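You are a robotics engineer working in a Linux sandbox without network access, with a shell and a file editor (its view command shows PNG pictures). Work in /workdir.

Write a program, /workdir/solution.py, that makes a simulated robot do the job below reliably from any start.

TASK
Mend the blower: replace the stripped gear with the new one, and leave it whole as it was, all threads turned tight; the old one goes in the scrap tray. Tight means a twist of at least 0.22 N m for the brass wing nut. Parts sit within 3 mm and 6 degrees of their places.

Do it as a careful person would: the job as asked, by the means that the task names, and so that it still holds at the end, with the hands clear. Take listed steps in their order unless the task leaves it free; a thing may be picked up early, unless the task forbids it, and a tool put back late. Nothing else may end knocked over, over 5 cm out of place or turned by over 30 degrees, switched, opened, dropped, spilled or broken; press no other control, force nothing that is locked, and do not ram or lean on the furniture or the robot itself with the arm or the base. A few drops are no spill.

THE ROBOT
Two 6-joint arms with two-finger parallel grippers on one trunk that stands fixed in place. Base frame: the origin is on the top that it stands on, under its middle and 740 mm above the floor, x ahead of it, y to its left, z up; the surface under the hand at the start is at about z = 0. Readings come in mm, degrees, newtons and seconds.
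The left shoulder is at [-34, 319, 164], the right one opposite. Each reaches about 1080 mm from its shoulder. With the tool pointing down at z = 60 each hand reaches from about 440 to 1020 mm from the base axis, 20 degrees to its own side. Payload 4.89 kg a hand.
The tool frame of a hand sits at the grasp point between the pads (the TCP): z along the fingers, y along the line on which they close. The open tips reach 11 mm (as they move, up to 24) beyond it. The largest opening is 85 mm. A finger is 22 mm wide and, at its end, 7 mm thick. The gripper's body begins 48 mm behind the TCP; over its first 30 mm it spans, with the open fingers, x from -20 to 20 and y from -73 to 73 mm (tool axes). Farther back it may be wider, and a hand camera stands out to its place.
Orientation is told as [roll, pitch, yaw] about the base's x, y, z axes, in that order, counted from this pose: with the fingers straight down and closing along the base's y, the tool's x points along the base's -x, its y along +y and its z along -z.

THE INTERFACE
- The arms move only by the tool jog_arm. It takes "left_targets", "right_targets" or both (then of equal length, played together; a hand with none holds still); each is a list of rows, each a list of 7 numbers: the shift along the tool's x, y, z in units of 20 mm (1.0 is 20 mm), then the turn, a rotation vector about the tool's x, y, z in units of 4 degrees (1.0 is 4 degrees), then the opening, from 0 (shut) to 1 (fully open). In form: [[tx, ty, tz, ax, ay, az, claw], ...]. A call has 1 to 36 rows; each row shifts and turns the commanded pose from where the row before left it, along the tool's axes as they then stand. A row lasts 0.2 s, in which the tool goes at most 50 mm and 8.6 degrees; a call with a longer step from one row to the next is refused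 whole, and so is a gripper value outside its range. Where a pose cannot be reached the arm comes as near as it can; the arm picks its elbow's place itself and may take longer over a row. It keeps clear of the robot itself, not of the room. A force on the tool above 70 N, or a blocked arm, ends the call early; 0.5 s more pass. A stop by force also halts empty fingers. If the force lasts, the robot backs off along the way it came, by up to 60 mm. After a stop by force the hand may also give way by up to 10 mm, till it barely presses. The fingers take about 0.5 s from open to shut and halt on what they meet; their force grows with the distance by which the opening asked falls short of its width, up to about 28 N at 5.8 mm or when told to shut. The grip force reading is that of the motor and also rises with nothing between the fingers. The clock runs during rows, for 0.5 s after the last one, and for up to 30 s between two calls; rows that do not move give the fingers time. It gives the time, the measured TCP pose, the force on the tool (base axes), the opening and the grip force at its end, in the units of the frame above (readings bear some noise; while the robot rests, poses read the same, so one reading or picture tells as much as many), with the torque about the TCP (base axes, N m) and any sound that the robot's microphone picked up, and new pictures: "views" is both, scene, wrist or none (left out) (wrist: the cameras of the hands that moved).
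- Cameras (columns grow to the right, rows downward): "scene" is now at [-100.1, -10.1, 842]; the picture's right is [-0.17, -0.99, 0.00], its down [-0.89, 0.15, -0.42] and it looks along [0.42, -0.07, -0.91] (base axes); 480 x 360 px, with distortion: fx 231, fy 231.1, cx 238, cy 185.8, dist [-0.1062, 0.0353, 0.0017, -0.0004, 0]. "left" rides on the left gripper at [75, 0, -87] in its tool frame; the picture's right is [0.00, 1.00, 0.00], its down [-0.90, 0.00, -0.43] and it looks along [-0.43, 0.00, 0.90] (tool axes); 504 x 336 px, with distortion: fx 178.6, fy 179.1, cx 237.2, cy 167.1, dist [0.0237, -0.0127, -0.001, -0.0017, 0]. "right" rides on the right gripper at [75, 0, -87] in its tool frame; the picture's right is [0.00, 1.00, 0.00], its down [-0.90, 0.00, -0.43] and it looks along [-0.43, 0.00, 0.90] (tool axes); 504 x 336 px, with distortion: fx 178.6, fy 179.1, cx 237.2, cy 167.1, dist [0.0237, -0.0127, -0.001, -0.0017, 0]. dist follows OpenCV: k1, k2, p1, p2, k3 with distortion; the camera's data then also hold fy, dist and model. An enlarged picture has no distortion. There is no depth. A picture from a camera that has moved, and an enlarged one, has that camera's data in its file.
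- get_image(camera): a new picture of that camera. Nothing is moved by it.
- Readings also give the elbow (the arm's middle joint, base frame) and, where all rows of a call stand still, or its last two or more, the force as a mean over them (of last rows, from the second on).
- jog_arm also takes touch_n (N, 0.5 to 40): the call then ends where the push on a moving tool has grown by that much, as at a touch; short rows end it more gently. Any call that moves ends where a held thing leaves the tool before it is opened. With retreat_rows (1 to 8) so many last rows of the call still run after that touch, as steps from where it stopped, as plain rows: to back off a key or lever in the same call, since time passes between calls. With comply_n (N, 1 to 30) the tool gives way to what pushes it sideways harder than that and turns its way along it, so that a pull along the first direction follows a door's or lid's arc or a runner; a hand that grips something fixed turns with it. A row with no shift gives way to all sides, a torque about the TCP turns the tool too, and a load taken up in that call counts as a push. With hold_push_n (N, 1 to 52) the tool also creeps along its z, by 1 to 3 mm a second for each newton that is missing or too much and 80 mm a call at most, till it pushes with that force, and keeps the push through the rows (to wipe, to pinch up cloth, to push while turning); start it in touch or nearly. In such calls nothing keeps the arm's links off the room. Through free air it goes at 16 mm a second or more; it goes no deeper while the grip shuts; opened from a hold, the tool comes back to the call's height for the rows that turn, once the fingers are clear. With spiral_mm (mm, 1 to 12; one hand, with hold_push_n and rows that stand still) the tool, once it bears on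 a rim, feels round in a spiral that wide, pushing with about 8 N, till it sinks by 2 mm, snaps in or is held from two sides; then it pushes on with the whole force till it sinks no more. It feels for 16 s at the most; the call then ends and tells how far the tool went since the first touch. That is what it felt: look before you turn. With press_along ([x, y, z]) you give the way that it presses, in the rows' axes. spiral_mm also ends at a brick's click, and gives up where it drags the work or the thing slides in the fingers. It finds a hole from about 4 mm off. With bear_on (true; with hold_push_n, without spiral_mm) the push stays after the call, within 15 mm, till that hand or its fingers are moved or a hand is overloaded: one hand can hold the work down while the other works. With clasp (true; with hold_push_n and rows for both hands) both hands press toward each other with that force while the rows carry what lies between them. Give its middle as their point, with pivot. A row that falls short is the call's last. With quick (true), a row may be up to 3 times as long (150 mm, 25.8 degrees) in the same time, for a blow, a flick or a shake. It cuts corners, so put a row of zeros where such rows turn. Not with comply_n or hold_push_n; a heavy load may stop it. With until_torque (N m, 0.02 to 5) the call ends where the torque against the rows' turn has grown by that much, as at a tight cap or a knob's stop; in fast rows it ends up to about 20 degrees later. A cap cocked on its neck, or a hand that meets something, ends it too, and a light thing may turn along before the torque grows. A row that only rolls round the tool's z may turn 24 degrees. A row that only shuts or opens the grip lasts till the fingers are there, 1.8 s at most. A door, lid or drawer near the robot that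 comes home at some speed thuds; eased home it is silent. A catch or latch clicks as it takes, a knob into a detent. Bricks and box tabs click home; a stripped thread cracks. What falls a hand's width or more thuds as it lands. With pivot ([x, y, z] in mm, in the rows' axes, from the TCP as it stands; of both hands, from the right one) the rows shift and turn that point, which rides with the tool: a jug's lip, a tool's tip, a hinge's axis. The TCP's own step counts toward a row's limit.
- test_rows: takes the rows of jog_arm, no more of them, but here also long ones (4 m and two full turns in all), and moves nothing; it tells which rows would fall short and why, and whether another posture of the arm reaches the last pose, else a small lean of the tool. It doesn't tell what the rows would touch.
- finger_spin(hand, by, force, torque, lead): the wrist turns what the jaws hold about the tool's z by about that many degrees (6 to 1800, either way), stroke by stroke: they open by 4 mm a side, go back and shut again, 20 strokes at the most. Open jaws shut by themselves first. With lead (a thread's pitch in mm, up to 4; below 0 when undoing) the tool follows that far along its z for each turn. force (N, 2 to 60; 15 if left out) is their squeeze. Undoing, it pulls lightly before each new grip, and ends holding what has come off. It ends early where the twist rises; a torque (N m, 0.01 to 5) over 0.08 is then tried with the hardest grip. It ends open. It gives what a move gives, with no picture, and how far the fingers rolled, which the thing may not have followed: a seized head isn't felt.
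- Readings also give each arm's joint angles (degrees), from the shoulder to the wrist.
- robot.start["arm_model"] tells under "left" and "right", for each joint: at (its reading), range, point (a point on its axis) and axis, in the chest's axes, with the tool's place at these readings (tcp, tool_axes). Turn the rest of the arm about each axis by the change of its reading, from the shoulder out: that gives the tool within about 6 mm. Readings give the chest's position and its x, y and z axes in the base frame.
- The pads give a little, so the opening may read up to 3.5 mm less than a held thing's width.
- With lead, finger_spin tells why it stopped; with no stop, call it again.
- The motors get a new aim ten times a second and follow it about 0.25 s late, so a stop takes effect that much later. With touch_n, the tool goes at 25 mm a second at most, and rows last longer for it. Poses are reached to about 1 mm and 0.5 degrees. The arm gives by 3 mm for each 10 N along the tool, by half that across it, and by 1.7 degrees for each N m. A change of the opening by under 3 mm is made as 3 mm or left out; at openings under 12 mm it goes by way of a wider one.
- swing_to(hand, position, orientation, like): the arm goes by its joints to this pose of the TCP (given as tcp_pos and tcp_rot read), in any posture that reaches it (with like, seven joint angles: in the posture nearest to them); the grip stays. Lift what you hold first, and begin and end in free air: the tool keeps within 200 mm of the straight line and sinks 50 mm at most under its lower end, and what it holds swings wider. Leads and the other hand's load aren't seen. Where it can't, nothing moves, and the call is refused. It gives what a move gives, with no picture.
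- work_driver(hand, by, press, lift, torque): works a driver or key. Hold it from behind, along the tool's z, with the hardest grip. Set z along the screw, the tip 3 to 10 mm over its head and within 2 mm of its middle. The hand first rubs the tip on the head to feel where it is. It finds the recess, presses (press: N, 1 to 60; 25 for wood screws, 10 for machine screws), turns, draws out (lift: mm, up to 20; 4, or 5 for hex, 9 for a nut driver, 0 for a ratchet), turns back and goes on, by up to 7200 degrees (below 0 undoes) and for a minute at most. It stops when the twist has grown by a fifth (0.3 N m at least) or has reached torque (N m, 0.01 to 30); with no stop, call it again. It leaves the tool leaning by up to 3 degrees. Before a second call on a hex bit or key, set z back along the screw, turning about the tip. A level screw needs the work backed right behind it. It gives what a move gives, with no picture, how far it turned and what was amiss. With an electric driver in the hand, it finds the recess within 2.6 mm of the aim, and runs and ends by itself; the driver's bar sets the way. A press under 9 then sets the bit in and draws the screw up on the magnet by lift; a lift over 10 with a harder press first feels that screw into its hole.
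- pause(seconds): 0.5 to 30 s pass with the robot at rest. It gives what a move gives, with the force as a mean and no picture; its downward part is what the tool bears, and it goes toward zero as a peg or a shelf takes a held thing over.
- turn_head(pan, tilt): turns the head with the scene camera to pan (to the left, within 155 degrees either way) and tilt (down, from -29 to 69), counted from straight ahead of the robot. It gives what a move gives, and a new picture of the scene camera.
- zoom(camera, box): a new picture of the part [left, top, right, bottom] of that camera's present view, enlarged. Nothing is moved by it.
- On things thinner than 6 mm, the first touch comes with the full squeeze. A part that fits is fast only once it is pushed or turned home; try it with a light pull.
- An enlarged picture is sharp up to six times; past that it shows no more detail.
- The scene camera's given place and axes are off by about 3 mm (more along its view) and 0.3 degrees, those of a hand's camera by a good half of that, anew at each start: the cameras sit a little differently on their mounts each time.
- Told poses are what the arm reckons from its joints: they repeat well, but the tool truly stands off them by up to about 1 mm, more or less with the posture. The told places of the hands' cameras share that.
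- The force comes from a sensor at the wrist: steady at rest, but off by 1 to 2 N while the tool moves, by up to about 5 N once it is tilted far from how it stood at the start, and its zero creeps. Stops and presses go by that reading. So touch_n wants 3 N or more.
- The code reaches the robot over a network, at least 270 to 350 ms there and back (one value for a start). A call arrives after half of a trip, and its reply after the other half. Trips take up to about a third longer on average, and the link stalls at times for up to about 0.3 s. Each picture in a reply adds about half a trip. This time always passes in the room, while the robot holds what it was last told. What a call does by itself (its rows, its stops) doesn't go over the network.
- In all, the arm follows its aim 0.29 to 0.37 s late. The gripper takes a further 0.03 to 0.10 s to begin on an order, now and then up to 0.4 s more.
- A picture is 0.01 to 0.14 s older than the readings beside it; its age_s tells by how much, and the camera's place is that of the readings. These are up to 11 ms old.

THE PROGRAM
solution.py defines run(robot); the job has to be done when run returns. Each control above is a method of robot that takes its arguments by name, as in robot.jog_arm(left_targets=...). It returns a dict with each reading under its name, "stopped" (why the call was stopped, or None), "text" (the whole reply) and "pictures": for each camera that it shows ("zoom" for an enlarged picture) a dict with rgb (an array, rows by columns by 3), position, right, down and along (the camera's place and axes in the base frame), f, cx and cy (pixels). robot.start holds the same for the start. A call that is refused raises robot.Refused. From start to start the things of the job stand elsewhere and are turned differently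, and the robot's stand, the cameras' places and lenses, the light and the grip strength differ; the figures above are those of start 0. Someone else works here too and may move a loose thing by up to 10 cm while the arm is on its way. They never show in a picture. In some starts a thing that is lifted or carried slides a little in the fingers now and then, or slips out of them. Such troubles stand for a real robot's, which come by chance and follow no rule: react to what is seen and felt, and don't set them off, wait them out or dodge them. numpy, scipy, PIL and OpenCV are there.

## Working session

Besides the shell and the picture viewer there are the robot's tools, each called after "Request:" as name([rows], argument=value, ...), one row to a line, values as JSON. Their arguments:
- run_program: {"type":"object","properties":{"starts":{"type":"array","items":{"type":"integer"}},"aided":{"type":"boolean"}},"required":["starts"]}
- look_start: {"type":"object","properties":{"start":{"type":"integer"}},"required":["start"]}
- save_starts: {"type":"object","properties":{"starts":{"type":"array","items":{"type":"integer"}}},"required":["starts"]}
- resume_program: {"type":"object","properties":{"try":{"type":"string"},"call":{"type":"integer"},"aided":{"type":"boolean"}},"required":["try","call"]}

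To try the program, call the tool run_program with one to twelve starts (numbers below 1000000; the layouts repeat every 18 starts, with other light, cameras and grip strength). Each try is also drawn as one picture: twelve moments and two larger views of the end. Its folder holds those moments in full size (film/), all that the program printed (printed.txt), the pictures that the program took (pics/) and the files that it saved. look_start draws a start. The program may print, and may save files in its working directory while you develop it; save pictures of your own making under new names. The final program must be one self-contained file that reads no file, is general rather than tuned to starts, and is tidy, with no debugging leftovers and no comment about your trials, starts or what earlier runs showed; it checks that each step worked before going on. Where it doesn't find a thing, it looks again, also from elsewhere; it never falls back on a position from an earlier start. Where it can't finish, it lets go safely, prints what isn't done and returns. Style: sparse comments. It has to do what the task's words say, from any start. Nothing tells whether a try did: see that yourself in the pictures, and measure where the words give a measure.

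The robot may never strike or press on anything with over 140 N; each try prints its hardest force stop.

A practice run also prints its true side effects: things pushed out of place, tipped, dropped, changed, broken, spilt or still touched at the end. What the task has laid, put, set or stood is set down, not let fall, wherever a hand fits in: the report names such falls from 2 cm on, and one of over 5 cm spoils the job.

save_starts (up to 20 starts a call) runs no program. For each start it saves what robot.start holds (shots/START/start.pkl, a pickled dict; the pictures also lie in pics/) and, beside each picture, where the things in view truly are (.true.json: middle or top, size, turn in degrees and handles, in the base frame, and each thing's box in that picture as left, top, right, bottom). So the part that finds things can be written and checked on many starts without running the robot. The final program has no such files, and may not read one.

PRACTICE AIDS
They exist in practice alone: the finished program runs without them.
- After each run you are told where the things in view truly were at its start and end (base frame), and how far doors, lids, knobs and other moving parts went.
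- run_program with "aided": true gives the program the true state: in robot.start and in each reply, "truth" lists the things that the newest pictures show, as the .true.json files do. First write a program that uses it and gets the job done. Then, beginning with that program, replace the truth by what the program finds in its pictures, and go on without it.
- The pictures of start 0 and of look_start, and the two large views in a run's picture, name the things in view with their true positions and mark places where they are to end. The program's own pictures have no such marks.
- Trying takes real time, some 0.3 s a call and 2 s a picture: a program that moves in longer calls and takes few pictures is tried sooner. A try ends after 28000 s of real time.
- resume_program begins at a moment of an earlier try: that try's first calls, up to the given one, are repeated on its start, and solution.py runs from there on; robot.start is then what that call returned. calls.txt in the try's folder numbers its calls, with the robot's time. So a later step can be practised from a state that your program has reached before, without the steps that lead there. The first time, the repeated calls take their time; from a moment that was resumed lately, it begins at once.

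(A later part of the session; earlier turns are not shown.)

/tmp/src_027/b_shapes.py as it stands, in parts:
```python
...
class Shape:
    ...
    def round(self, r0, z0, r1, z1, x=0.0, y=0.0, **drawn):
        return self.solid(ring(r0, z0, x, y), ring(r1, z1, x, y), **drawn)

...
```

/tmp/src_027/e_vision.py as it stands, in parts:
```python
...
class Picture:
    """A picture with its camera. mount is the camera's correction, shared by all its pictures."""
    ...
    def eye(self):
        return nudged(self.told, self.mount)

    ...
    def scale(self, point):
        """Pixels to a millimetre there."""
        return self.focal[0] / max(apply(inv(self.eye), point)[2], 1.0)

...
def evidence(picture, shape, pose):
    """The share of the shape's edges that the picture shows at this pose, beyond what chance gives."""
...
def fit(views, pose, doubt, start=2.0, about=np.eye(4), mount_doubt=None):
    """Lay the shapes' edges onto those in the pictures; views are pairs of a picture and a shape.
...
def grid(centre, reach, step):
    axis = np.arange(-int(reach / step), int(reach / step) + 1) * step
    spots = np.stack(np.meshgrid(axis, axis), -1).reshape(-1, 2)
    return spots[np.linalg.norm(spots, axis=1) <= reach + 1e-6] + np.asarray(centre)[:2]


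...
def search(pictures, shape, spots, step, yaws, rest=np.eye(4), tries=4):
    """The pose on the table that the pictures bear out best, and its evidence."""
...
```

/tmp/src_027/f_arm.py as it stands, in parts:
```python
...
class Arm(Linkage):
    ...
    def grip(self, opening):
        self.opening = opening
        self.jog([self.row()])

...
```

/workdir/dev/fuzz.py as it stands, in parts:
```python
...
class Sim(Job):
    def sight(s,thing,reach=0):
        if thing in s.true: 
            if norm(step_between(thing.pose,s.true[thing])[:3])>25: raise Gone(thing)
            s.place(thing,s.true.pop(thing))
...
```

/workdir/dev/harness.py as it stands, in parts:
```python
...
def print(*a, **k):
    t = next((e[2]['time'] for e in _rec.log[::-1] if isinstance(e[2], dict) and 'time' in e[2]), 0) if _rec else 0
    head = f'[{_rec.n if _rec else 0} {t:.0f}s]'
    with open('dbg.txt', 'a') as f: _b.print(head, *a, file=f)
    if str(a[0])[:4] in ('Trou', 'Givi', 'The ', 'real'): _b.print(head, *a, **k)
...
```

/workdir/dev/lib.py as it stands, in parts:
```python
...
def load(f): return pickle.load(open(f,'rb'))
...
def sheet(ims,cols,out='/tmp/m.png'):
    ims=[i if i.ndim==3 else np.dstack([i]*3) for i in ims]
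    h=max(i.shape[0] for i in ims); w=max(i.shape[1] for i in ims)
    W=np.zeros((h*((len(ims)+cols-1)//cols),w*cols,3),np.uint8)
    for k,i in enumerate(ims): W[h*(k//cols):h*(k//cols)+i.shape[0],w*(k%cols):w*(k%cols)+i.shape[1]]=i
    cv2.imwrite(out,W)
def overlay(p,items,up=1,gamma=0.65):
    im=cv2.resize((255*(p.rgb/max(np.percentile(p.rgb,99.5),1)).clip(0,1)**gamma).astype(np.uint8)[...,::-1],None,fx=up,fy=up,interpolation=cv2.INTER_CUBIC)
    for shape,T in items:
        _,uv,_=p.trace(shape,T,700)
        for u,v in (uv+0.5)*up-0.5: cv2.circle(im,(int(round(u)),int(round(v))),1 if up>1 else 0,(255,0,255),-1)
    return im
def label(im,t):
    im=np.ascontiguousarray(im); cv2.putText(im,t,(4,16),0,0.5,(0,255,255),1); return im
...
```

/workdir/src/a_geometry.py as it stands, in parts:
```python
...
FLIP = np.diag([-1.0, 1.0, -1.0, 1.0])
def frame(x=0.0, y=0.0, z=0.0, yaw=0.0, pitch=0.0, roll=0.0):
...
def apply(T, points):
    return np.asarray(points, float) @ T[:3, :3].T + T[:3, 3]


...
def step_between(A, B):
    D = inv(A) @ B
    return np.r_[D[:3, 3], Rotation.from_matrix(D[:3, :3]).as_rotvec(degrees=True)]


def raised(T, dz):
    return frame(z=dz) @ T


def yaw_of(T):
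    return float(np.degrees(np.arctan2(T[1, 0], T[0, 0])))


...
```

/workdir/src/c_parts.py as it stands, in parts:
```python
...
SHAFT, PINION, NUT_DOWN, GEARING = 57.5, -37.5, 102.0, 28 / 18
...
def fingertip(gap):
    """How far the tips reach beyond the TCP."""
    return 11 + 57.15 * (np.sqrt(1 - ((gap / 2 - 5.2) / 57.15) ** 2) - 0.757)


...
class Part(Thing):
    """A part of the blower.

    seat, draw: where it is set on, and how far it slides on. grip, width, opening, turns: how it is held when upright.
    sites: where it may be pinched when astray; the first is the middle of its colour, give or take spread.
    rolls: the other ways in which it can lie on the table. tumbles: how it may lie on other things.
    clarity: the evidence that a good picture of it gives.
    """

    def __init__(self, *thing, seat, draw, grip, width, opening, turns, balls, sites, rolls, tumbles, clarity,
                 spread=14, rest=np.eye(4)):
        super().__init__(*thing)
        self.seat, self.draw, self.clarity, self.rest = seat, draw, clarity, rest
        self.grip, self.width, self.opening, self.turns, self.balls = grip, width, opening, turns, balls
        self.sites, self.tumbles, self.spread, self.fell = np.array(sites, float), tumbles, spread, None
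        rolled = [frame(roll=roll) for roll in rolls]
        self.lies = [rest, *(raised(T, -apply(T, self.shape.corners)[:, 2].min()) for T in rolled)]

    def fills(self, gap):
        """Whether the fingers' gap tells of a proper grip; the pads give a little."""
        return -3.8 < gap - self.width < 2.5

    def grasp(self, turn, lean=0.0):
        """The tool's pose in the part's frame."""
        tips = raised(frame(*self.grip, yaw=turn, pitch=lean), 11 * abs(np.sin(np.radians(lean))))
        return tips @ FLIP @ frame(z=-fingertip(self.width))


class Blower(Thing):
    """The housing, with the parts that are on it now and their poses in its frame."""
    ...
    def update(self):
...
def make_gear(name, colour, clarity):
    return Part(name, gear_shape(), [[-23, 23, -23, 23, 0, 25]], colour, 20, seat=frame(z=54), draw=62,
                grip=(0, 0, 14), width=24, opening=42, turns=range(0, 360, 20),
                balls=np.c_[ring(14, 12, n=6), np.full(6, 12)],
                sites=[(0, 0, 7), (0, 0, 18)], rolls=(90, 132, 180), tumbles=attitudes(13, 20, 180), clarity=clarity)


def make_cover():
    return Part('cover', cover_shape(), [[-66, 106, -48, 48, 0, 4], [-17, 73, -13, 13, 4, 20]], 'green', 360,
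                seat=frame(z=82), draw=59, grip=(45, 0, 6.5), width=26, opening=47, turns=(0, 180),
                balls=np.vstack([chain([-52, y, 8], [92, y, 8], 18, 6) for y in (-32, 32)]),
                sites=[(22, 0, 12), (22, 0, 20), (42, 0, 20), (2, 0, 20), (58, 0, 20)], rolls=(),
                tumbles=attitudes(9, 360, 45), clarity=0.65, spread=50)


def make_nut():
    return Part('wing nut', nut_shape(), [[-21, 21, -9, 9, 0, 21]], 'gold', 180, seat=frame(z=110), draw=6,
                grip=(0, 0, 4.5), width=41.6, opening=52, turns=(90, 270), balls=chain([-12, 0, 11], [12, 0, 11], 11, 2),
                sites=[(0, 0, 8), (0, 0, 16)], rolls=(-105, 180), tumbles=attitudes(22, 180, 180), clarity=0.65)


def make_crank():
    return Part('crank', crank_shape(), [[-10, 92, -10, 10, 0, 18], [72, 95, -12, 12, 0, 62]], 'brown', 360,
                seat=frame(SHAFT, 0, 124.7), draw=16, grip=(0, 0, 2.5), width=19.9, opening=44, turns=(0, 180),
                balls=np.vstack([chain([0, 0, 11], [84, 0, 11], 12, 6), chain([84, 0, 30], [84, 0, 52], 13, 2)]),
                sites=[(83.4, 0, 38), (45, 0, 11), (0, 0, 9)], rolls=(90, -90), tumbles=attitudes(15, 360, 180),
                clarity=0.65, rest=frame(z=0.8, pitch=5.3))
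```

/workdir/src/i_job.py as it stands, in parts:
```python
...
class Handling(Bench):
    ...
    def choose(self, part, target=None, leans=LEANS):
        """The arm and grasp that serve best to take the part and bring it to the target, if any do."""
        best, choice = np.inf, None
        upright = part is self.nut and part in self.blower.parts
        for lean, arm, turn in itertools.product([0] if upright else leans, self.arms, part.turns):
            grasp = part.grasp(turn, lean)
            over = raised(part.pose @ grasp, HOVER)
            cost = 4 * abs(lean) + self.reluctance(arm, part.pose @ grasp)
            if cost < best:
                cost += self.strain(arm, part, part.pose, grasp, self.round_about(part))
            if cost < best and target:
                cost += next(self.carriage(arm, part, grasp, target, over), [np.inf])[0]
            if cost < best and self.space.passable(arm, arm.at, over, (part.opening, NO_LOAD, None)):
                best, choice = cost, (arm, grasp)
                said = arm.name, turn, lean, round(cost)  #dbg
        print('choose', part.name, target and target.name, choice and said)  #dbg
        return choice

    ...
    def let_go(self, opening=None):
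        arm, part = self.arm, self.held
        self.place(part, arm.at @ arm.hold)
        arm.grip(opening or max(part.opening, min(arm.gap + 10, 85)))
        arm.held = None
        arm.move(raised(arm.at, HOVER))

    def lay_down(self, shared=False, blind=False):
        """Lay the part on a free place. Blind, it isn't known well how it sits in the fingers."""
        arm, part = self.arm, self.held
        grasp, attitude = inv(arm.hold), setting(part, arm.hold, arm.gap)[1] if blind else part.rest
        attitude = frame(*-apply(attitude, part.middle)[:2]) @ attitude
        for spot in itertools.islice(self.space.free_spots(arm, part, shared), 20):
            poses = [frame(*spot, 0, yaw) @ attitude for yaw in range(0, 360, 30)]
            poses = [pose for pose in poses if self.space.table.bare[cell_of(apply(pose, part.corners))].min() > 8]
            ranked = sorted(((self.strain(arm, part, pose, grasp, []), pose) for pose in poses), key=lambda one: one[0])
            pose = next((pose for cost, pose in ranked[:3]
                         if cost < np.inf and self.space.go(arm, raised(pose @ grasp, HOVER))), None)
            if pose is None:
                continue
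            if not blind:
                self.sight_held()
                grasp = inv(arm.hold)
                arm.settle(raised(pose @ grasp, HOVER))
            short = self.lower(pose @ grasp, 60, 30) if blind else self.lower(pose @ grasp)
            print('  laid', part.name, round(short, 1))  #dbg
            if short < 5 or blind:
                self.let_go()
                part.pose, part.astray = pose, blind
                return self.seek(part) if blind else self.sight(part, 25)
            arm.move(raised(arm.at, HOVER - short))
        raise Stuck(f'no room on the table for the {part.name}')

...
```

```bash
cd /workdir/runs; grep -A14 -m1 "gripped cover" 020_start219/dbg.txt | cut -c1-150; for d in 033_start280 033_start288 029_start266 027_start247 027_start251; do echo == $d; grep -B1 -A5 "cover has slipped" $d/dbg.txt | grep -v "ranks" | cut -c1-130 | head -7; done 2>/dev/null | head -40; diff <(sed -n '/^def make_cover/,/^def make_nut/p' 019_start25/solution.py) <(sed -n '/^def make_cover/,/^def make_nut/p' 020_start219/solution.py)
```

```text
[101 248s]   gripped cover 26.0 [-0.1  0.8  0. ] [-0.18  0.09 -0.04] [-0.39 -0.14 -0.57  0.01 -0.21  0.09]
[102 251s] Trouble: the cover does not come off.
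[105 258s]   go left [174. -18. 290.] [ 58. 432. 368.  -0.   0.  -0.] 2 290
[109 260s]   go left [176.  58. 284.] [ 52. 356. 362.  -0.   0. -80.] 2 290
[112 266s]   go left [176.  58. 284.] [ 52. 356. 362.  -0.   0.  80.] 2 285
[114 272s]     ranks 0.07/0/3.9 0.23/10/0.0 0.24/4/0.0 0.24/5/0.0 0.26/0/0.0 0.26/0/0.0 0.23/10/0.1 0.27/0/0.0 0.27/0/0.0 0.24/3/0.0 0.06/16/4.7 0.24/
[114 272s] inspect cover [176.  58.   0.] 77 -> [172.   6.  91.] tilt 0 0.27
[115 272s]   go left [174. -20. 284.] [ 58. 434. 362.  -0.   0. -80.] 2 284
[118 308s]   go left [174. -20. 284.] [ 58. 434. 362.  -0.   0.  80.] 2 284
[120 314s]     ranks 0.00/0/3.9 0.47/0/0.0 0.47/0/0.0 0.47/0/0.0 0.47/0/0.0 0.47/0/0.0 0.47/0/0.0 0.41/1/0.7 0.47/0/0.0 0.47/0/0.0 0.41/1/0.7 0.47/0/0
[120 314s] inspect cover [174. -20.   0.] 0 -> [174. -19.  91.] tilt 0 0.47
[120 314s] file cover seated True stands False free False [ 0. -1. -1.  0.  0.  1.]
[120 314s] choose cover None ('left', 0, 0, 1)
[121 314s]   go left [177. -44. 198.] [ 60. 459. 276.   0.   0. -26.] 2 283
[123 349s]   sight blower [ 0.35 -0.08 -0.16  0.02 -0.01 -0.18] 0.61
== 033_start280
[175 419s]   gripped cover 26.0 [-0.3  1.   0.9] [-0.15 -0.18  0.05] [-0.46 -0.52  0.14  0.25 -0.13 -0.02]
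[176 421s] Trouble: the cover has slipped out.
[179 427s]   go right [522. 180. 290.] [ 42. 745. 368.  -0.   0.  -0.] 2 290
[183 430s]   go right [521. 177. 194.] [ 42. 742. 272.  -0.   0. -80.] 2 290
[186 436s]   go right [521. 177. 194.] [ 42. 742. 272.  -0.   0.  80.] 2 194
[188 442s] inspect cover [526. 181.   0.] 2 -> [527. 183.  10.] tilt 0 0.58
== 033_start288
[275 726s]   gripped cover 26.0 [-1.1  0.6  0.3] [-0.15 -0.34 -0.01] [-0.31 -0.41 -0.29  0.37 -0.06 -0.07]
[276 728s] Trouble: the cover has slipped out.
[279 734s]   go left [621.  39. 290.] [ 23. 665. 368.  -0.   0.  -0.] 2 290
[283 736s]   go left [617.  38. 194.] [ 23. 662. 272.  -0.   0. -80.] 2 290
[286 742s]   go left [617.  38. 194.] [ 23. 662. 272.  -0.   0.  80.] 2 194
[288 748s] inspect cover [622.  36.   0.] 2 -> [623.  36.   9.] tilt 0 0.61
== 029_start266
[176 402s]   gripped cover 26.0 [0.  0.3 0.3] [-0.2  -0.1   0.01] [-0.   -0.42 -0.04 -0.3   0.07 -0.08]
[177 404s] Trouble: the cover has slipped out.
[180 410s]   go right [440. 121. 290.] [ 43. 647. 368.  -0.   0.  -0.] 2 290
[184 414s]   go right [444. 122. 194.] [ 43. 651. 272.  -0.   0. -80.] 2 290
[187 419s]   go right [444. 122. 194.] [ 43. 651. 272.  -0.   0.  80.] 2 194
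[189 425s] inspect cover [444. 122.   0.] 4 -> [443. 123.  10.] tilt 0 0.73
== 027_start247
== 027_start251
3c3
<                 seat=frame(z=82), draw=59, grip=(24, 0, 6.5), width=26, opening=47, turns=(0, 180),
---
>                 seat=frame(z=82), draw=59, grip=(45, 0, 6.5), width=26, opening=47, turns=(0, 180),
```

```bash
cd /workdir; python - <<'E'
def sub(p,old,new):
    s=open(p).read(); assert s.count(old)==1,(old,s.count(old)); open(p,'w').write(s.replace(old,new))
p='src/c_parts.py'
sub(p,"""    sites: where it may be pinched when astray; the first is the middle of its colour, give or take spread.
""","""    pull: where it is held to be drawn off, if not at the grip.
    sites: where it may be pinched when astray; the first is the middle of its colour, give or take spread.
""")
sub(p,"""                 spread=14, rest=np.eye(4)):
""","""                 pull=None, spread=14, rest=np.eye(4)):
""")
sub(p,"""        self.seat, self.draw, self.clarity, self.rest = seat, draw, clarity, rest
""","""        self.seat, self.draw, self.pull, self.clarity, self.rest = seat, draw, pull or grip, clarity, rest
""")
sub(p,"""    def grasp(self, turn, lean=0.0):
        \"\"\"The tool's pose in the part's frame.\"\"\"
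        tips = raised(frame(*self.grip, yaw=turn, pitch=lean), 11 * abs(np.sin(np.radians(lean))))
        return tips @ FLIP @ frame(z=-fingertip(self.width))
""","""    def grasp(self, turn, lean=0.0, seated=False):
        \"\"\"The tool's pose in the part's frame.\"\"\"
        tips = frame(*(self.pull if seated else self.grip), yaw=turn, pitch=lean)
        return raised(tips, 11 * abs(np.sin(np.radians(lean)))) @ FLIP @ frame(z=-fingertip(self.width))
""")
sub(p,"""def make_cover():
""","""def make_cover():
    # It is pushed on next to the shaft, lest it jam, but drawn off where slipping fingers can't catch the shaft.
""")
sub(p,"""grip=(45, 0, 6.5), width=26""","""grip=(45, 0, 6.5), pull=(24, 0, 6.5), width=26""")
p='src/i_job.py'
sub(p,"""        best, choice = np.inf, None
        upright = part is self.nut and part in self.blower.parts
        for lean, arm, turn in itertools.product([0] if upright else leans, self.arms, part.turns):
            grasp = part.grasp(turn, lean)
""","""        best, choice, seated = np.inf, None, part in self.blower.parts
        for lean, arm, turn in itertools.product([0] if seated and part is self.nut else leans, self.arms, part.turns):
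            grasp = part.grasp(turn, lean, seated)
""")
sub(p,"""        self.let_go()
        self.sight(self.tray)
""","""        self.let_go()
        self.sight(self.tray, 10)
""")
E
python dev/build.py final; python dev/lint.py; cd dev;  timeout 500 python fuzz.py 0 1 2 2>&1 | cut -c1-200 | grep -v "ok [0-9]*s rows [0-9]* *$"; grep -h "choose cover None" /tmp/fz_*_[012].txt | sed 's/, [0-9]*)$//' | sort | uniq -c
```

```text
2074 lines
longest line 122 over 125: 0
["print(f'Trouble: {trouble}.')", "print('The blower is mended.')", 'print(f\'Giving up, as {trouble}. Not done: {", ".join(step[0] for step in steps)}.\')', "print(f'The hands are not parked, as {trouble}.')"]
(7, 0) ok 4s rows 1118   ['new gear blower None', 'new gear None (left, 340, -22, 156)']
(10, 0) ok 6s rows 1091   ['new gear blower None', 'new gear None (right, 80, 15, 61)']
(0, 1) ok 4s rows 1242  ['NOTE pinch wing nut'] ['wing nut blower None', 'wing nut None None']
(2, 1) ok 5s rows 1293  ['NOTE pinch wing nut'] ['wing nut blower None', 'wing nut None None']
(3, 1) ok 6s rows 1060   ['new gear blower None', 'new gear None (right, 60, 15, 61)']
(7, 1) ok 4s rows 1126   ['new gear blower None', 'new gear None (left, 340, -22, 128)']
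(10, 1) ok 8s rows 1213   ['new gear blower None', 'new gear None (right, 20, 15, 80)']
(3, 2) ok 9s rows 1231   ['new gear blower None', 'new gear None (right, 100, 15, 75)']
(7, 2) ok 21s rows 1074  ['NOTE pinch new gear'] ['new gear blower None', 'new gear None None']
(10, 2) ok 8s rows 1114   ['new gear blower None', 'new gear None (right, 200, -15, 83)']
(12, 2) ok 7s rows 1312  ['Trouble: the scrap tray is out of reach.'] 
     33 choose cover None ('left', 0, 0
      2 choose cover None ('right', 0, 0
     19 choose cover None ('right', 180, 0
```

```bash
cd /workdir; cp solution.py /tmp/final_042.py
```

```text
(no output)
```

Request:
run_program(starts=[356,358,359,360,361,362,363,364,365,366,367,368])

```text
start 356: the program ran to its end; ended at 726 s after 323 calls; force stops 0; side effects: none; picture: runs/042_start356/film.png
truly, at the start (base frame, mm): blower housing middle [182.0, -194.0, 58.0], turned -36.0 degrees; new gear middle [292.0, -302.0, 13.0], turned -85.0 degrees; crank wheel middle [239.0, -244.0, 97.0], turned -36.0 degrees; gear cover middle [209.0, -222.0, 92.0], turned -36.0 degrees; hand crank middle [274.0, -269.0, 153.0], turned -36.0 degrees; brass wing nut middle [193.0, -210.0, 113.0], turned -36.0 degrees; scrap tray top [277.0, 370.0, 4.0], turned -90.0 degrees; leaflet middle [556.0, -351.0, 133.0], turned -102.0 degrees
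truly, at the end (base frame, mm): blower housing middle [182.0, -194.0, 58.0], turned -36.0 degrees; new gear middle [193.0, -210.0, 67.0], turned 77.0 degrees; crank wheel middle [239.0, -244.0, 97.0], turned -33.0 degrees; gear cover middle [208.0, -222.0, 92.0], turned -36.0 degrees; hand crank middle [275.0, -267.0, 153.0], turned -33.0 degrees; brass wing nut middle [192.0, -210.0, 112.0], turned -67.0 degrees; stripped gear middle [276.0, 348.0, 17.0], turned 51.0 degrees; scrap tray top [277.0, 370.0, 4.0], turned -90.0 degrees
Trouble: the cover is not where it was.
The blower is mended.

start 358: the program ran to its end; ended at 1510 s after 514 calls; force stops 0; side effects: none; picture: runs/042_start358/film.png
truly, at the start (base frame, mm): blower housing middle [191.0, -200.0, 58.0], turned -35.0 degrees; new gear middle [364.0, -338.0, 13.0], turned -76.0 degrees; gear cover middle [219.0, -227.0, 92.0], turned -35.0 degrees; hand crank middle [285.0, -273.0, 153.0], turned -35.0 degrees; brass wing nut middle [203.0, -216.0, 113.0], turned -35.0 degrees; scrap tray top [272.0, 75.0, 4.0], turned -147.0 degrees; leaflet middle [591.0, -277.0, 133.0], turned -106.0 degrees; scrap tray middle [272.0, 75.0, 12.0], turned -147.0 degrees
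truly, at the end (base frame, mm): blower housing middle [191.0, -200.0, 58.0], turned -35.0 degrees; crank wheel middle [250.0, -248.0, 97.0], turned -34.0 degrees; gear cover middle [219.0, -227.0, 92.0], turned -34.0 degrees; hand crank middle [286.0, -272.0, 153.0], turned -34.0 degrees; brass wing nut middle [202.0, -215.0, 112.0], turned -69.0 degrees; stripped gear middle [252.0, 63.0, 17.0], turned -47.0 degrees; scrap tray top [272.0, 75.0, 4.0], turned -147.0 degrees
Trouble: the crank has slipped out.
Trouble: the cover has slipped out.
Trouble: the stripped gear does not come off.
Trouble: the crank lies where the fingers cannot take it.
The blower is mended.

start 359: the program ran to its end; ended at 696 s after 291 calls; force stops 0; side effects: none; picture: runs/042_start359/film.png
truly, at the start (base frame, mm): blower housing middle [214.0, -70.0, 58.0], turned -38.0 degrees; new gear middle [394.0, -208.0, 13.0], turned -60.0 degrees; crank wheel middle [270.0, -122.0, 97.0], turned -38.0 degrees; gear cover middle [240.0, -99.0, 92.0], turned -38.0 degrees; hand crank middle [304.0, -148.0, 153.0], turned -38.0 degrees; brass wing nut middle [224.0, -87.0, 113.0], turned -38.0 degrees; scrap tray top [14.0, 173.0, 4.0], turned 28.0 degrees; leaflet middle [496.0, 47.0, 133.0], turned -41.0 degrees
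truly, at the end (base frame, mm): blower housing middle [214.0, -70.0, 58.0], turned -38.0 degrees; new gear middle [224.0, -86.0, 67.0], turned -17.0 degrees; crank wheel middle [270.0, -122.0, 97.0], turned -38.0 degrees; gear cover middle [240.0, -99.0, 92.0], turned -37.0 degrees; hand crank middle [304.0, -148.0, 153.0], turned -38.0 degrees; brass wing nut middle [224.0, -87.0, 112.0], turned -73.0 degrees; stripped gear middle [-6.0, 163.0, 17.0], turned -92.0 degrees; scrap tray top [14.0, 173.0, 4.0], turned 28.0 degrees
The blower is mended.

start 360: the program ran to its end; ended at 700 s after 295 calls; force stops 0; side effects: none; picture: runs/042_start360/film.png
truly, at the start (base frame, mm): blower housing middle [225.0, -198.0, 58.0], turned -84.0 degrees; new gear middle [290.0, -424.0, 13.0], turned -108.0 degrees; crank wheel middle [226.0, -274.0, 97.0], turned -84.0 degrees; gear cover middle [222.0, -237.0, 92.0], turned -84.0 degrees; hand crank middle [230.0, -317.0, 153.0], turned -84.0 degrees; brass wing nut middle [221.0, -217.0, 113.0], turned -84.0 degrees; scrap tray top [327.0, 320.0, 4.0], turned -90.0 degrees; leaflet middle [598.0, -369.0, 133.0], turned -86.0 degrees
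truly, at the end (base frame, mm): blower housing middle [225.0, -198.0, 58.0], turned -84.0 degrees; fan pinion middle [217.0, -179.0, 67.0], turned -84.0 degrees; new gear middle [221.0, -216.0, 67.0], turned -64.0 degrees; crank wheel middle [226.0, -274.0, 97.0], turned -84.0 degrees; gear cover middle [223.0, -237.0, 92.0], turned -84.0 degrees; hand crank middle [231.0, -317.0, 153.0], turned -84.0 degrees; brass wing nut middle [221.0, -217.0, 112.0], turned -118.0 degrees; stripped gear middle [326.0, 319.0, 17.0], turned 10.0 degrees; scrap tray top [327.0, 320.0, 4.0], turned -90.0 degrees
Trouble: the cover is not where it was.
The blower is mended.

start 361: the program ran to its end; ended at 827 s after 361 calls; force stops 0; side effects: none; picture: runs/042_start361/film.png
truly, at the start (base frame, mm): blower housing middle [307.0, -86.0, 58.0], turned -46.0 degrees; new gear middle [419.0, -315.0, 13.0], turned -43.0 degrees; crank wheel middle [355.0, -145.0, 97.0], turned -46.0 degrees; gear cover middle [329.0, -118.0, 92.0], turned -46.0 degrees; hand crank middle [385.0, -176.0, 153.0], turned -46.0 degrees; brass wing nut middle [315.0, -103.0, 113.0], turned -46.0 degrees; scrap tray top [108.0, 77.0, 4.0], turned -48.0 degrees; leaflet middle [581.0, -25.0, 133.0], turned -41.0 degrees
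truly, at the end (base frame, mm): blower housing middle [307.0, -86.0, 58.0], turned -46.0 degrees; crank wheel middle [355.0, -145.0, 97.0], turned -46.0 degrees; gear cover middle [329.0, -119.0, 92.0], turned -46.0 degrees; hand crank middle [385.0, -176.0, 153.0], turned -46.0 degrees; brass wing nut middle [315.0, -103.0, 112.0], turned -141.0 degrees; stripped gear middle [94.0, 93.0, 17.0], turned -108.0 degrees; scrap tray top [108.0, 77.0, 4.0], turned -48.0 degrees
Trouble: the blower is not where it was.
Trouble: the blower is not where it was.
Trouble: the blower is not where it was.
Trouble: the blower is not where it was.
Trouble: the wing nut is not where it was.
The blower is mended.

start 362: the program ran to its end; ended at 659 s after 275 calls; force stops 0; side effects: none; picture: runs/042_start362/film.png
truly, at the start (base frame, mm): blower housing middle [378.0, 158.0, 58.0], turned -143.0 degrees; new gear middle [259.0, -270.0, 13.0], turned -100.0 degrees; crank wheel middle [313.0, 118.0, 97.0], turned -143.0 degrees; gear cover middle [343.0, 140.0, 92.0], turned -143.0 degrees; hand crank middle [278.0, 92.0, 153.0], turned -143.0 degrees; brass wing nut middle [359.0, 152.0, 113.0], turned -143.0 degrees; scrap tray top [327.0, 420.0, 4.0], turned -90.0 degrees
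truly, at the end (base frame, mm): blower housing middle [378.0, 157.0, 58.0], turned -143.0 degrees; crank wheel middle [313.0, 117.0, 97.0], turned -143.0 degrees; gear cover middle [342.0, 140.0, 92.0], turned -143.0 degrees; hand crank middle [278.0, 92.0, 153.0], turned -143.0 degrees; brass wing nut middle [359.0, 152.0, 112.0], turned -175.0 degrees; stripped gear middle [326.0, 398.0, 17.0], turned -30.0 degrees; scrap tray top [327.0, 420.0, 4.0], turned -90.0 degrees
The blower is mended.

start 363: the program ran to its end; ended at 753 s after 311 calls; force stops 0; side effects: none; picture: runs/042_start363/film.png
truly, at the start (base frame, mm): blower housing middle [179.0, 20.0, 58.0], turned -87.0 degrees; new gear middle [226.0, -452.0, 13.0], turned -96.0 degrees; gear cover middle [175.0, -18.0, 92.0], turned -87.0 degrees; hand crank middle [179.0, -99.0, 153.0], turned -87.0 degrees; brass wing nut middle [174.0, 2.0, 113.0], turned -87.0 degrees; scrap tray top [227.0, 320.0, 4.0], turned -90.0 degrees; leaflet middle [437.0, -381.0, 133.0], turned -93.0 degrees
truly, at the end (base frame, mm): blower housing middle [179.0, 20.0, 58.0], turned -87.0 degrees; crank wheel middle [177.0, -55.0, 97.0], turned -87.0 degrees; gear cover middle [175.0, -18.0, 92.0], turned -87.0 degrees; hand crank middle [180.0, -98.0, 153.0], turned -87.0 degrees; brass wing nut middle [174.0, 2.0, 112.0], turned -121.0 degrees; stripped gear middle [229.0, 298.0, 17.0], turned -110.0 degrees; scrap tray top [227.0, 320.0, 4.0], turned -90.0 degrees
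Trouble: the cover has slipped out.
The blower is mended.

start 364: the program ran to its end; ended at 721 s after 307 calls; force stops 0; side effects: none; picture: runs/042_start364/film.png
truly, at the start (base frame, mm): blower housing middle [328.0, 147.0, 58.0], turned -144.0 degrees; new gear middle [214.0, -368.0, 13.0], turned -89.0 degrees; crank wheel middle [263.0, 108.0, 97.0], turned -144.0 degrees; gear cover middle [293.0, 130.0, 92.0], turned -144.0 degrees; hand crank middle [228.0, 83.0, 153.0], turned -144.0 degrees; brass wing nut middle [310.0, 142.0, 113.0], turned -144.0 degrees; scrap tray top [327.0, 420.0, 4.0], turned -90.0 degrees; scrap tray middle [327.0, 420.0, 12.0], turned -90.0 degrees; leaflet middle [645.0, -163.0, 133.0], turned -94.0 degrees
truly, at the end (base frame, mm): blower housing middle [328.0, 147.0, 58.0], turned -144.0 degrees; crank wheel middle [263.0, 108.0, 97.0], turned -144.0 degrees; gear cover middle [293.0, 130.0, 92.0], turned -144.0 degrees; hand crank middle [228.0, 83.0, 153.0], turned -144.0 degrees; brass wing nut middle [310.0, 142.0, 112.0], turned 180.0 degrees; stripped gear middle [328.0, 419.0, 17.0], turned -110.0 degrees; scrap tray top [327.0, 420.0, 4.0], turned -90.0 degrees
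Trouble: the right hand did not arrive: stopped in row 16 (right hand): the held thing left the tool; the commanded pose is now the measured one.
Trouble: the wing nut has slipped out.
The blower is mended.

start 365: the program ran to its end; ended at 525 s after 233 calls; force stops 0; side effects: none; picture: runs/042_start365/film.png
truly, at the start (base frame, mm): blower housing middle [207.0, 125.0, 58.0], turned -67.0 degrees; new gear middle [272.0, -359.0, 13.0], turned -93.0 degrees; gear cover middle [216.0, 87.0, 92.0], turned -67.0 degrees; hand crank middle [248.0, 13.0, 153.0], turned -67.0 degrees; brass wing nut middle [208.0, 105.0, 113.0], turned -67.0 degrees; scrap tray top [277.0, 370.0, 4.0], turned -90.0 degrees; leaflet middle [575.0, -353.0, 133.0], turned -94.0 degrees
truly, at the end (base frame, mm): blower housing middle [207.0, 125.0, 58.0], turned -67.0 degrees; fan pinion middle [194.0, 140.0, 67.0], turned -67.0 degrees; new gear middle [272.0, -359.0, 13.0], turned -93.0 degrees; crank wheel middle [231.0, 53.0, 97.0], turned -67.0 degrees; gear cover middle [540.0, 300.0, 10.0], turned 0.0 degrees; hand crank middle [420.0, -18.0, 28.0], turned -60.0 degrees; brass wing nut middle [459.0, 121.0, 11.0], turned -120.0 degrees; stripped gear middle [208.0, 105.0, 67.0], turned -67.0 degrees; scrap tray top [277.0, 370.0, 4.0], turned -90.0 degrees
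Trouble: the blower is not where it was.
Trouble: the blower is not where it was.
Trouble: the blower is not where it was.
Trouble: the blower is not where it was.
Trouble: the blower is not where it was.
Trouble: the blower is not where it was.
Trouble: the blower is not where it was.
Trouble: the blower is not where it was.
Trouble: the blower is not where it was.
Giving up, as the blower is not where it was. Not done: scrap the stripped gear, put on the new gear, put on the cover, tighten the wing nut, put on the crank.

start 366: the program ran to its end; ended at 742 s after 327 calls; force stops 0; side effects: none; picture: runs/042_start366/film.png
truly, at the start (base frame, mm): blower housing middle [483.0, 159.0, 58.0], turned -150.0 degrees; new gear middle [166.0, -286.0, 13.0], turned -100.0 degrees; crank wheel middle [414.0, 127.0, 97.0], turned -150.0 degrees; gear cover middle [447.0, 145.0, 92.0], turned -150.0 degrees; hand crank middle [377.0, 106.0, 153.0], turned -150.0 degrees; brass wing nut middle [464.0, 155.0, 113.0], turned -150.0 degrees; scrap tray top [327.0, 420.0, 4.0], turned -90.0 degrees; leaflet middle [630.0, -259.0, 133.0], turned -92.0 degrees
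truly, at the end (base frame, mm): blower housing middle [483.0, 158.0, 58.0], turned -150.0 degrees; crank wheel middle [414.0, 127.0, 97.0], turned -150.0 degrees; gear cover middle [446.0, 145.0, 92.0], turned -151.0 degrees; hand crank middle [377.0, 105.0, 153.0], turned -150.0 degrees; brass wing nut middle [464.0, 155.0, 112.0], turned 0.0 degrees; stripped gear middle [326.0, 397.0, 17.0], turned -110.0 degrees; scrap tray top [327.0, 420.0, 4.0], turned -90.0 degrees
The blower is mended.

start 367: the program ran to its end; ended at 936 s after 378 calls; force stops 1, the hardest at 70 N; side effects: none; picture: runs/042_start367/film.png
truly, at the start (base frame, mm): blower housing middle [197.0, -184.0, 58.0], turned -77.0 degrees; new gear middle [265.0, -528.0, 13.0], turned -92.0 degrees; gear cover middle [199.0, -222.0, 92.0], turned -77.0 degrees; hand crank middle [217.0, -301.0, 153.0], turned -77.0 degrees; brass wing nut middle [194.0, -203.0, 113.0], turned -77.0 degrees; scrap tray top [177.0, 270.0, 4.0], turned -90.0 degrees; leaflet middle [500.0, -444.0, 133.0], turned -98.0 degrees
truly, at the end (base frame, mm): blower housing middle [197.0, -184.0, 58.0], turned -77.0 degrees; crank wheel middle [207.0, -259.0, 97.0], turned -78.0 degrees; gear cover middle [198.0, -223.0, 92.0], turned -77.0 degrees; hand crank middle [216.0, -301.0, 153.0], turned -77.0 degrees; brass wing nut middle [194.0, -203.0, 112.0], turned -108.0 degrees; stripped gear middle [177.0, 271.0, 17.0], turned -110.0 degrees; scrap tray top [177.0, 270.0, 4.0], turned -90.0 degrees
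Trouble: the wing nut has slipped out.
Trouble: the wing nut has slipped out.
The blower is mended.

start 368: the program ran to its end; ended at 724 s after 313 calls; force stops 0; side effects: none; picture: runs/042_start368/film.png
truly, at the start (base frame, mm): blower housing middle [350.0, 173.0, 58.0], turned -110.0 degrees; new gear middle [360.0, -306.0, 13.0], turned -92.0 degrees; crank wheel middle [317.0, 104.0, 97.0], turned -110.0 degrees; gear cover middle [330.0, 140.0, 92.0], turned -110.0 degrees; hand crank middle [303.0, 64.0, 153.0], turned -110.0 degrees; brass wing nut middle [337.0, 158.0, 113.0], turned -110.0 degrees; scrap tray top [277.0, 470.0, 4.0], turned -90.0 degrees; leaflet middle [632.0, -206.0, 133.0], turned -90.0 degrees; scrap tray middle [277.0, 470.0, 12.0], turned -90.0 degrees
truly, at the end (base frame, mm): blower housing middle [350.0, 173.0, 58.0], turned -110.0 degrees; crank wheel middle [317.0, 104.0, 97.0], turned -110.0 degrees; gear cover middle [330.0, 140.0, 92.0], turned -110.0 degrees; hand crank middle [302.0, 64.0, 153.0], turned -110.0 degrees; brass wing nut middle [337.0, 158.0, 112.0], turned -144.0 degrees; stripped gear middle [277.0, 447.0, 17.0], turned -70.0 degrees; scrap tray top [277.0, 470.0, 4.0], turned -90.0 degrees
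Trouble: the cover is not where it was.
The blower is mended.
```

```bash
cd /workdir; for s in 365 361; do echo "== $s"; awk '{printf "%s:%s ", $1, substr($4,1,1)}' runs/042_start$s/calls.txt | cut -c1-2300; echo; done; cd dev; python - <<'E'
from lib import *
import os
d='/workdir/runs/042_start365/pics/'
F=sorted(f[:-4] for f in os.listdir(d) if f.endswith('png'))
print(F[20:])
def g(im): return (255*(im/np.percentile(im,99.5)).clip(0,1)**0.7).astype(np.uint8)
ims=[label(cv2.resize(g(cv2.imread(d+n+'.png')),None,fx=.75,fy=.75),n) for n in F[24:36]]
sheet(ims,4)
E
```

```text
== 365
1:s 2:s 3:t 4:z 5:t 6:j 7:t 8:j 9:t 10:t 11:z 12:t 13:z 14:t 15:j 16:z 17:t 18:j 19:z 20:t 21:j 22:z 23:t 24:j 25:z 26:z 27:j 28:j 29:j 30:j 31:j 32:j 33:j 34:z 35:t 36:j 37:z 38:j 39:j 40:j 41:j 42:j 43:z 44:t 45:j 46:z 47:z 48:j 49:j 50:j 51:j 52:j 53:j 54:j 55:j 56:j 57:j 58:j 59:j 60:j 61:j 62:j 63:j 64:j 65:j 66:j 67:j 68:j 69:j 70:j 71:j 72:j 73:j 74:j 75:j 76:j 77:j 78:j 79:j 80:j 81:j 82:j 83:j 84:j 85:j 86:j 87:j 88:j 89:j 90:j 91:z 92:t 93:j 94:z 95:j 96:j 97:j 98:j 99:z 100:t 101:j 102:z 103:j 104:j 105:j 106:j 107:j 108:j 109:j 110:z 111:t 112:j 113:z 114:j 115:j 116:j 117:j 118:z 119:t 120:j 121:t 122:j 123:z 124:j 125:j 126:t 127:j 128:t 129:j 130:g 131:z 132:t 133:j 134:t 135:j 136:z 137:t 138:j 139:z 140:j 141:t 142:j 143:t 144:j 145:g 146:z 147:t 148:j 149:t 150:j 151:z 152:j 153:j 154:t 155:j 156:t 157:j 158:g 159:z 160:t 161:j 162:t 163:j 164:z 165:j 166:j 167:t 168:j 169:t 170:j 171:g 172:z 173:t 174:j 175:t 176:j 177:z 178:j 179:j 180:t 181:j 182:t 183:j 184:g 185:z 186:t 187:j 188:t 189:j 190:z 191:j 192:j 193:t 194:j 195:t 196:j 197:g 198:z 199:t 200:j 201:t 202:j 203:z 204:j 205:j 206:t 207:j 208:t 209:j 210:g 211:z 212:t 213:j 214:t 215:j 216:z 217:t 218:j 219:z 220:j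 221:t 222:j 223:t 224:j 225:g 226:z 227:t 228:j 229:t 230:j 231:z 232:t 233:j 

== 361
1:s 2:s 3:t 4:z 5:t 6:j 7:t 8:j 9:t 10:t 11:z 12:t 13:z 14:t 15:j 16:z 17:t 18:j 19:z 20:t 21:j 22:z 23:j 24:j 25:t 26:j 27:g 28:z 29:t 30:j 31:z 32:t 33:j 34:z 35:t 36:j 37:z 38:j 39:j 40:t 41:j 42:g 43:z 44:t 45:j 46:z 47:t 48:j 49:z 50:t 51:j 52:z 53:j 54:j 55:t 56:j 57:g 58:z 59:t 60:j 61:z 62:t 63:j 64:z 65:t 66:j 67:z 68:j 69:j 70:t 71:j 72:g 73:z 74:t 75:j 76:z 77:t 78:j 79:z 80:t 81:j 82:z 83:t 84:j 85:z 86:z 87:j 88:j 89:j 90:j 91:j 92:j 93:z 94:t 95:j 96:z 97:j 98:j 99:j 100:j 101:z 102:t 103:j 104:z 105:z 106:j 107:j 108:j 109:j 110:j 111:j 112:j 113:j 114:j 115:j 116:j 117:j 118:j 119:j 120:j 121:j 122:j 123:j 124:j 125:j 126:j 127:j 128:j 129:j 130:j 131:j 132:j 133:j 134:j 135:j 136:j 137:j 138:j 139:j 140:j 141:j 142:j 143:j 144:j 145:j 146:j 147:j 148:j 149:z 150:t 151:j 152:z 153:j 154:j 155:j 156:j 157:z 158:t 159:j 160:z 161:j 162:j 163:j 164:j 165:j 166:z 167:t 168:j 169:z 170:j 171:j 172:j 173:j 174:z 175:t 176:j 177:z 178:j 179:j 180:j 181:j 182:j 183:j 184:z 185:t 186:j 187:z 188:z 189:j 190:j 191:j 192:j 193:z 194:t 195:j 196:z 197:j 198:j 199:z 200:j 201:j 202:j 203:z 204:t 205:j 206:z 207:z 208:j 209:j 210:j 211:j 212:j 213:j 214:j 215:z 216:z 217:t 218:j 219:z 220:j 221:z 222:j 223:j 224:j 225:j 226:j 227:z 228:t 229:j 230:z 231:t 232:j 233:z 234:j 235:j 236:j 237:j 238:j 239:j 240:j 241:j 242:z 243:z 244:t 245:j 246:z 247:j 248:z 249:j 250:j 251:t 252:j 253:g 254:z 255:t 256:j 257:z 258:j 259:j 260:z 261:j 262:j 263:j 264:j 265:z 266:t 267:j 268:z 269:z 270:j 271:j 272:j 273:j 274:j 275:j 276:z 277:z 278:t 279:j 280:z 281:z 282:j 283:j 284:j 285:j 286:j 287:j 288:j 289:j 290:j 291:j 292:j 293:j 294:j 295:j 296:j 297:j 298:j 299:j 300:j 301:j 302:j 303:j 304:j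 305:j 306:j 307:j 308:j 309:j 310:j 311:j 312:j 313:j 314:j 315:j 316:j 317:j 318:j 319:j 320:j 321:j 322:j 323:j 324:j 325:j 326:j 327:j 328:j 329:j 330:j 331:j 332:j 333:j 334:j 335:z 336:z 337:t 338:j 339:z 340:j 341:z 342:j 343:j 344:j 345:j 346:j 347:z 348:t 349:j 350:z 351:z 352:j 353:j 354:j 355:j 356:j 357:j 358:z 359:z 360:t 361:j 

['117_zoom', '120_zoom', '126_zoom', '129_zoom', '138_zoom', '142_zoom', '147_zoom', '153_zoom', '161_left', '162_zoom', '168_zoom', '171_zoom', '178_left', '179_zoom', '185_zoom', '192_left', '193_zoom', '199_zoom', '207_left', '208_zoom', '213_zoom', '221_left', '222_zoom', '228_zoom', '235_left', '236_zoom', '242_zoom', '249_left', '250_zoom', '256_zoom', '259_zoom', '266_left', '267_zoom', '272_zoom']
```

View /tmp/m.png

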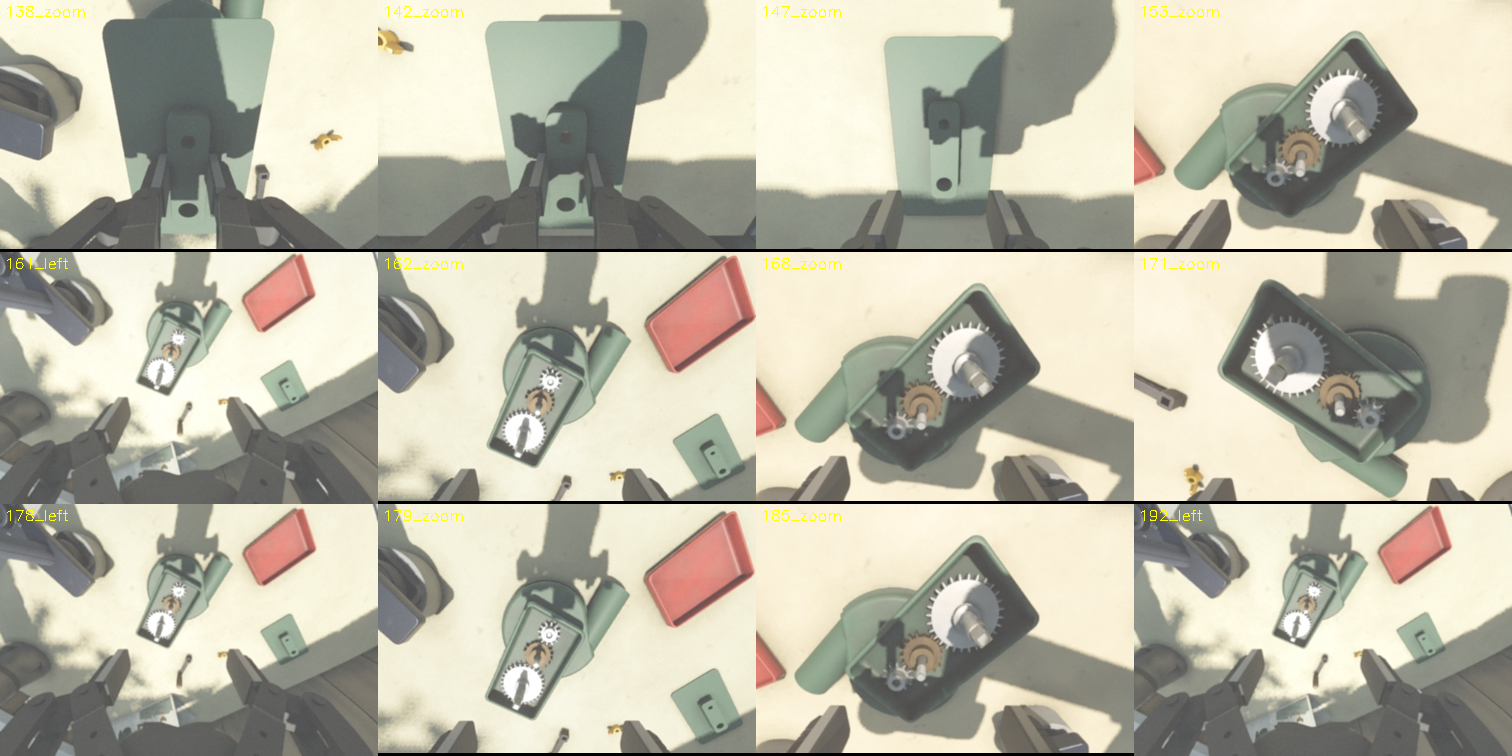

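```bash
cd /workdir/dev; cat > t_365.py <<'E'
from lib import *
import os
def pic(d,n,mount):
    j=json.load(open(d+n+'.json')); j['rgb']=cv2.imread(d+n+'.png')[...,::-1]; return Picture(j,mount)
def blower(covered):
    old,cover,nut,crank=make_gear('stripped gear','brown',.35),make_cover(),make_nut(),make_crank()
    P={old:old.seat}
    if covered: P.update({cover:cover.seat,nut:frame(z=NUT_DOWN),crank:crank.seat@frame(pitch=3)})
    return Blower(P)
if __name__=='__main__':
  ims=[]
  d='/workdir/runs/042_start361/pics/'; F=sorted(f[:-4] for f in os.listdir(d) if f.endswith('png')); print(F[8:34])
  for d,names,B,T in (('/workdir/runs/042_start365/pics/',['153_zoom','168_zoom','171_zoom'],blower(0),frame(208,105,0,-67)),(d,F[10:13],blower(1),frame(315,-103,0,-46))):
    for n in names:
        p=pic(d,n,np.zeros(6)); step=1.5+B.radius/80
        a,s=search([p],B.shape,grid(T[:2,3],25,step),step,yaw_of(T)+np.array([0,-5,5]))
        b=fit([(p,B.shape)],a,[3,3,.3,.15,.15,4]); c=b
        for st in (3,1.5): c=fit([(p,B.shape)],c,[3,3,3,.3,.3,4],st)
        print(n,'true',round(evidence(p,B.shape,T),2),'search',round(s,2),step_between(T,a),'fit',round(evidence(p,B.shape,b),2),'free',round(evidence(p,B.shape,c),2),step_between(T,c), 'scale',round(p.scale(apply(T,[20,0,80])),2))
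        ims.append(label(overlay(p,[(B.shape,b)]),n))
  sheet(ims,3)
E
python t_365.py
```

```text
['014_scene', '015_zoom', '019_zoom', '023_zoom', '027_zoom', '033_left', '034_zoom', '038_zoom', '042_zoom', '046_zoom', '052_left', '053_zoom', '057_zoom', '061_zoom', '065_zoom', '071_left', '072_zoom', '076_zoom', '079_zoom', '083_zoom', '089_left', '091_zoom', '094_zoom', '098_zoom', '102_zoom', '105_zoom']
153_zoom true 0.1 search 0.17 [-0.46  2.31  0.18 -0.   -0.02 -1.57] fit 0.17 free 0.39 [-1.    3.15  5.51  0.1  -0.06  0.21] scale 1.36
168_zoom true 0.08 search 0.2 [-2.85  1.87  0.26  0.01  0.01 -0.56] fit 0.2 free 0.4 [-1.    3.47  5.15  0.16 -0.08  0.14] scale 1.37
171_zoom true 0.1 search 0.14 [ 1.32  0.67  0.22  0.01  0.02 -0.74] fit 0.15 free 0.39 [ 2.62  0.17  5.44  0.19 -0.25 -0.08] scale 1.41
019_zoom true 0.2 search 0.31 [ 0.7   0.68  0.38 -0.02  0.01  0.09] fit 0.34 free 0.52 [ 2.57  1.28  3.93 -0.18  0.02  0.1 ] scale 1.31
023_zoom true 0.13 search 0.46 [-2.29  1.44  0.38  0.01 -0.02  0.02] fit 0.48 free 0.57 [-2.05  1.61  3.57  0.09 -0.09  0.03] scale 0.94
027_zoom true 0.03 search 0.16 [-2.14 -1.55  0.14 -0.01  0.02 -2.04] fit 0.17 free 0.43 [-0.89 -2.87  4.72  0.01  0.27  0.05] scale 1.34
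```

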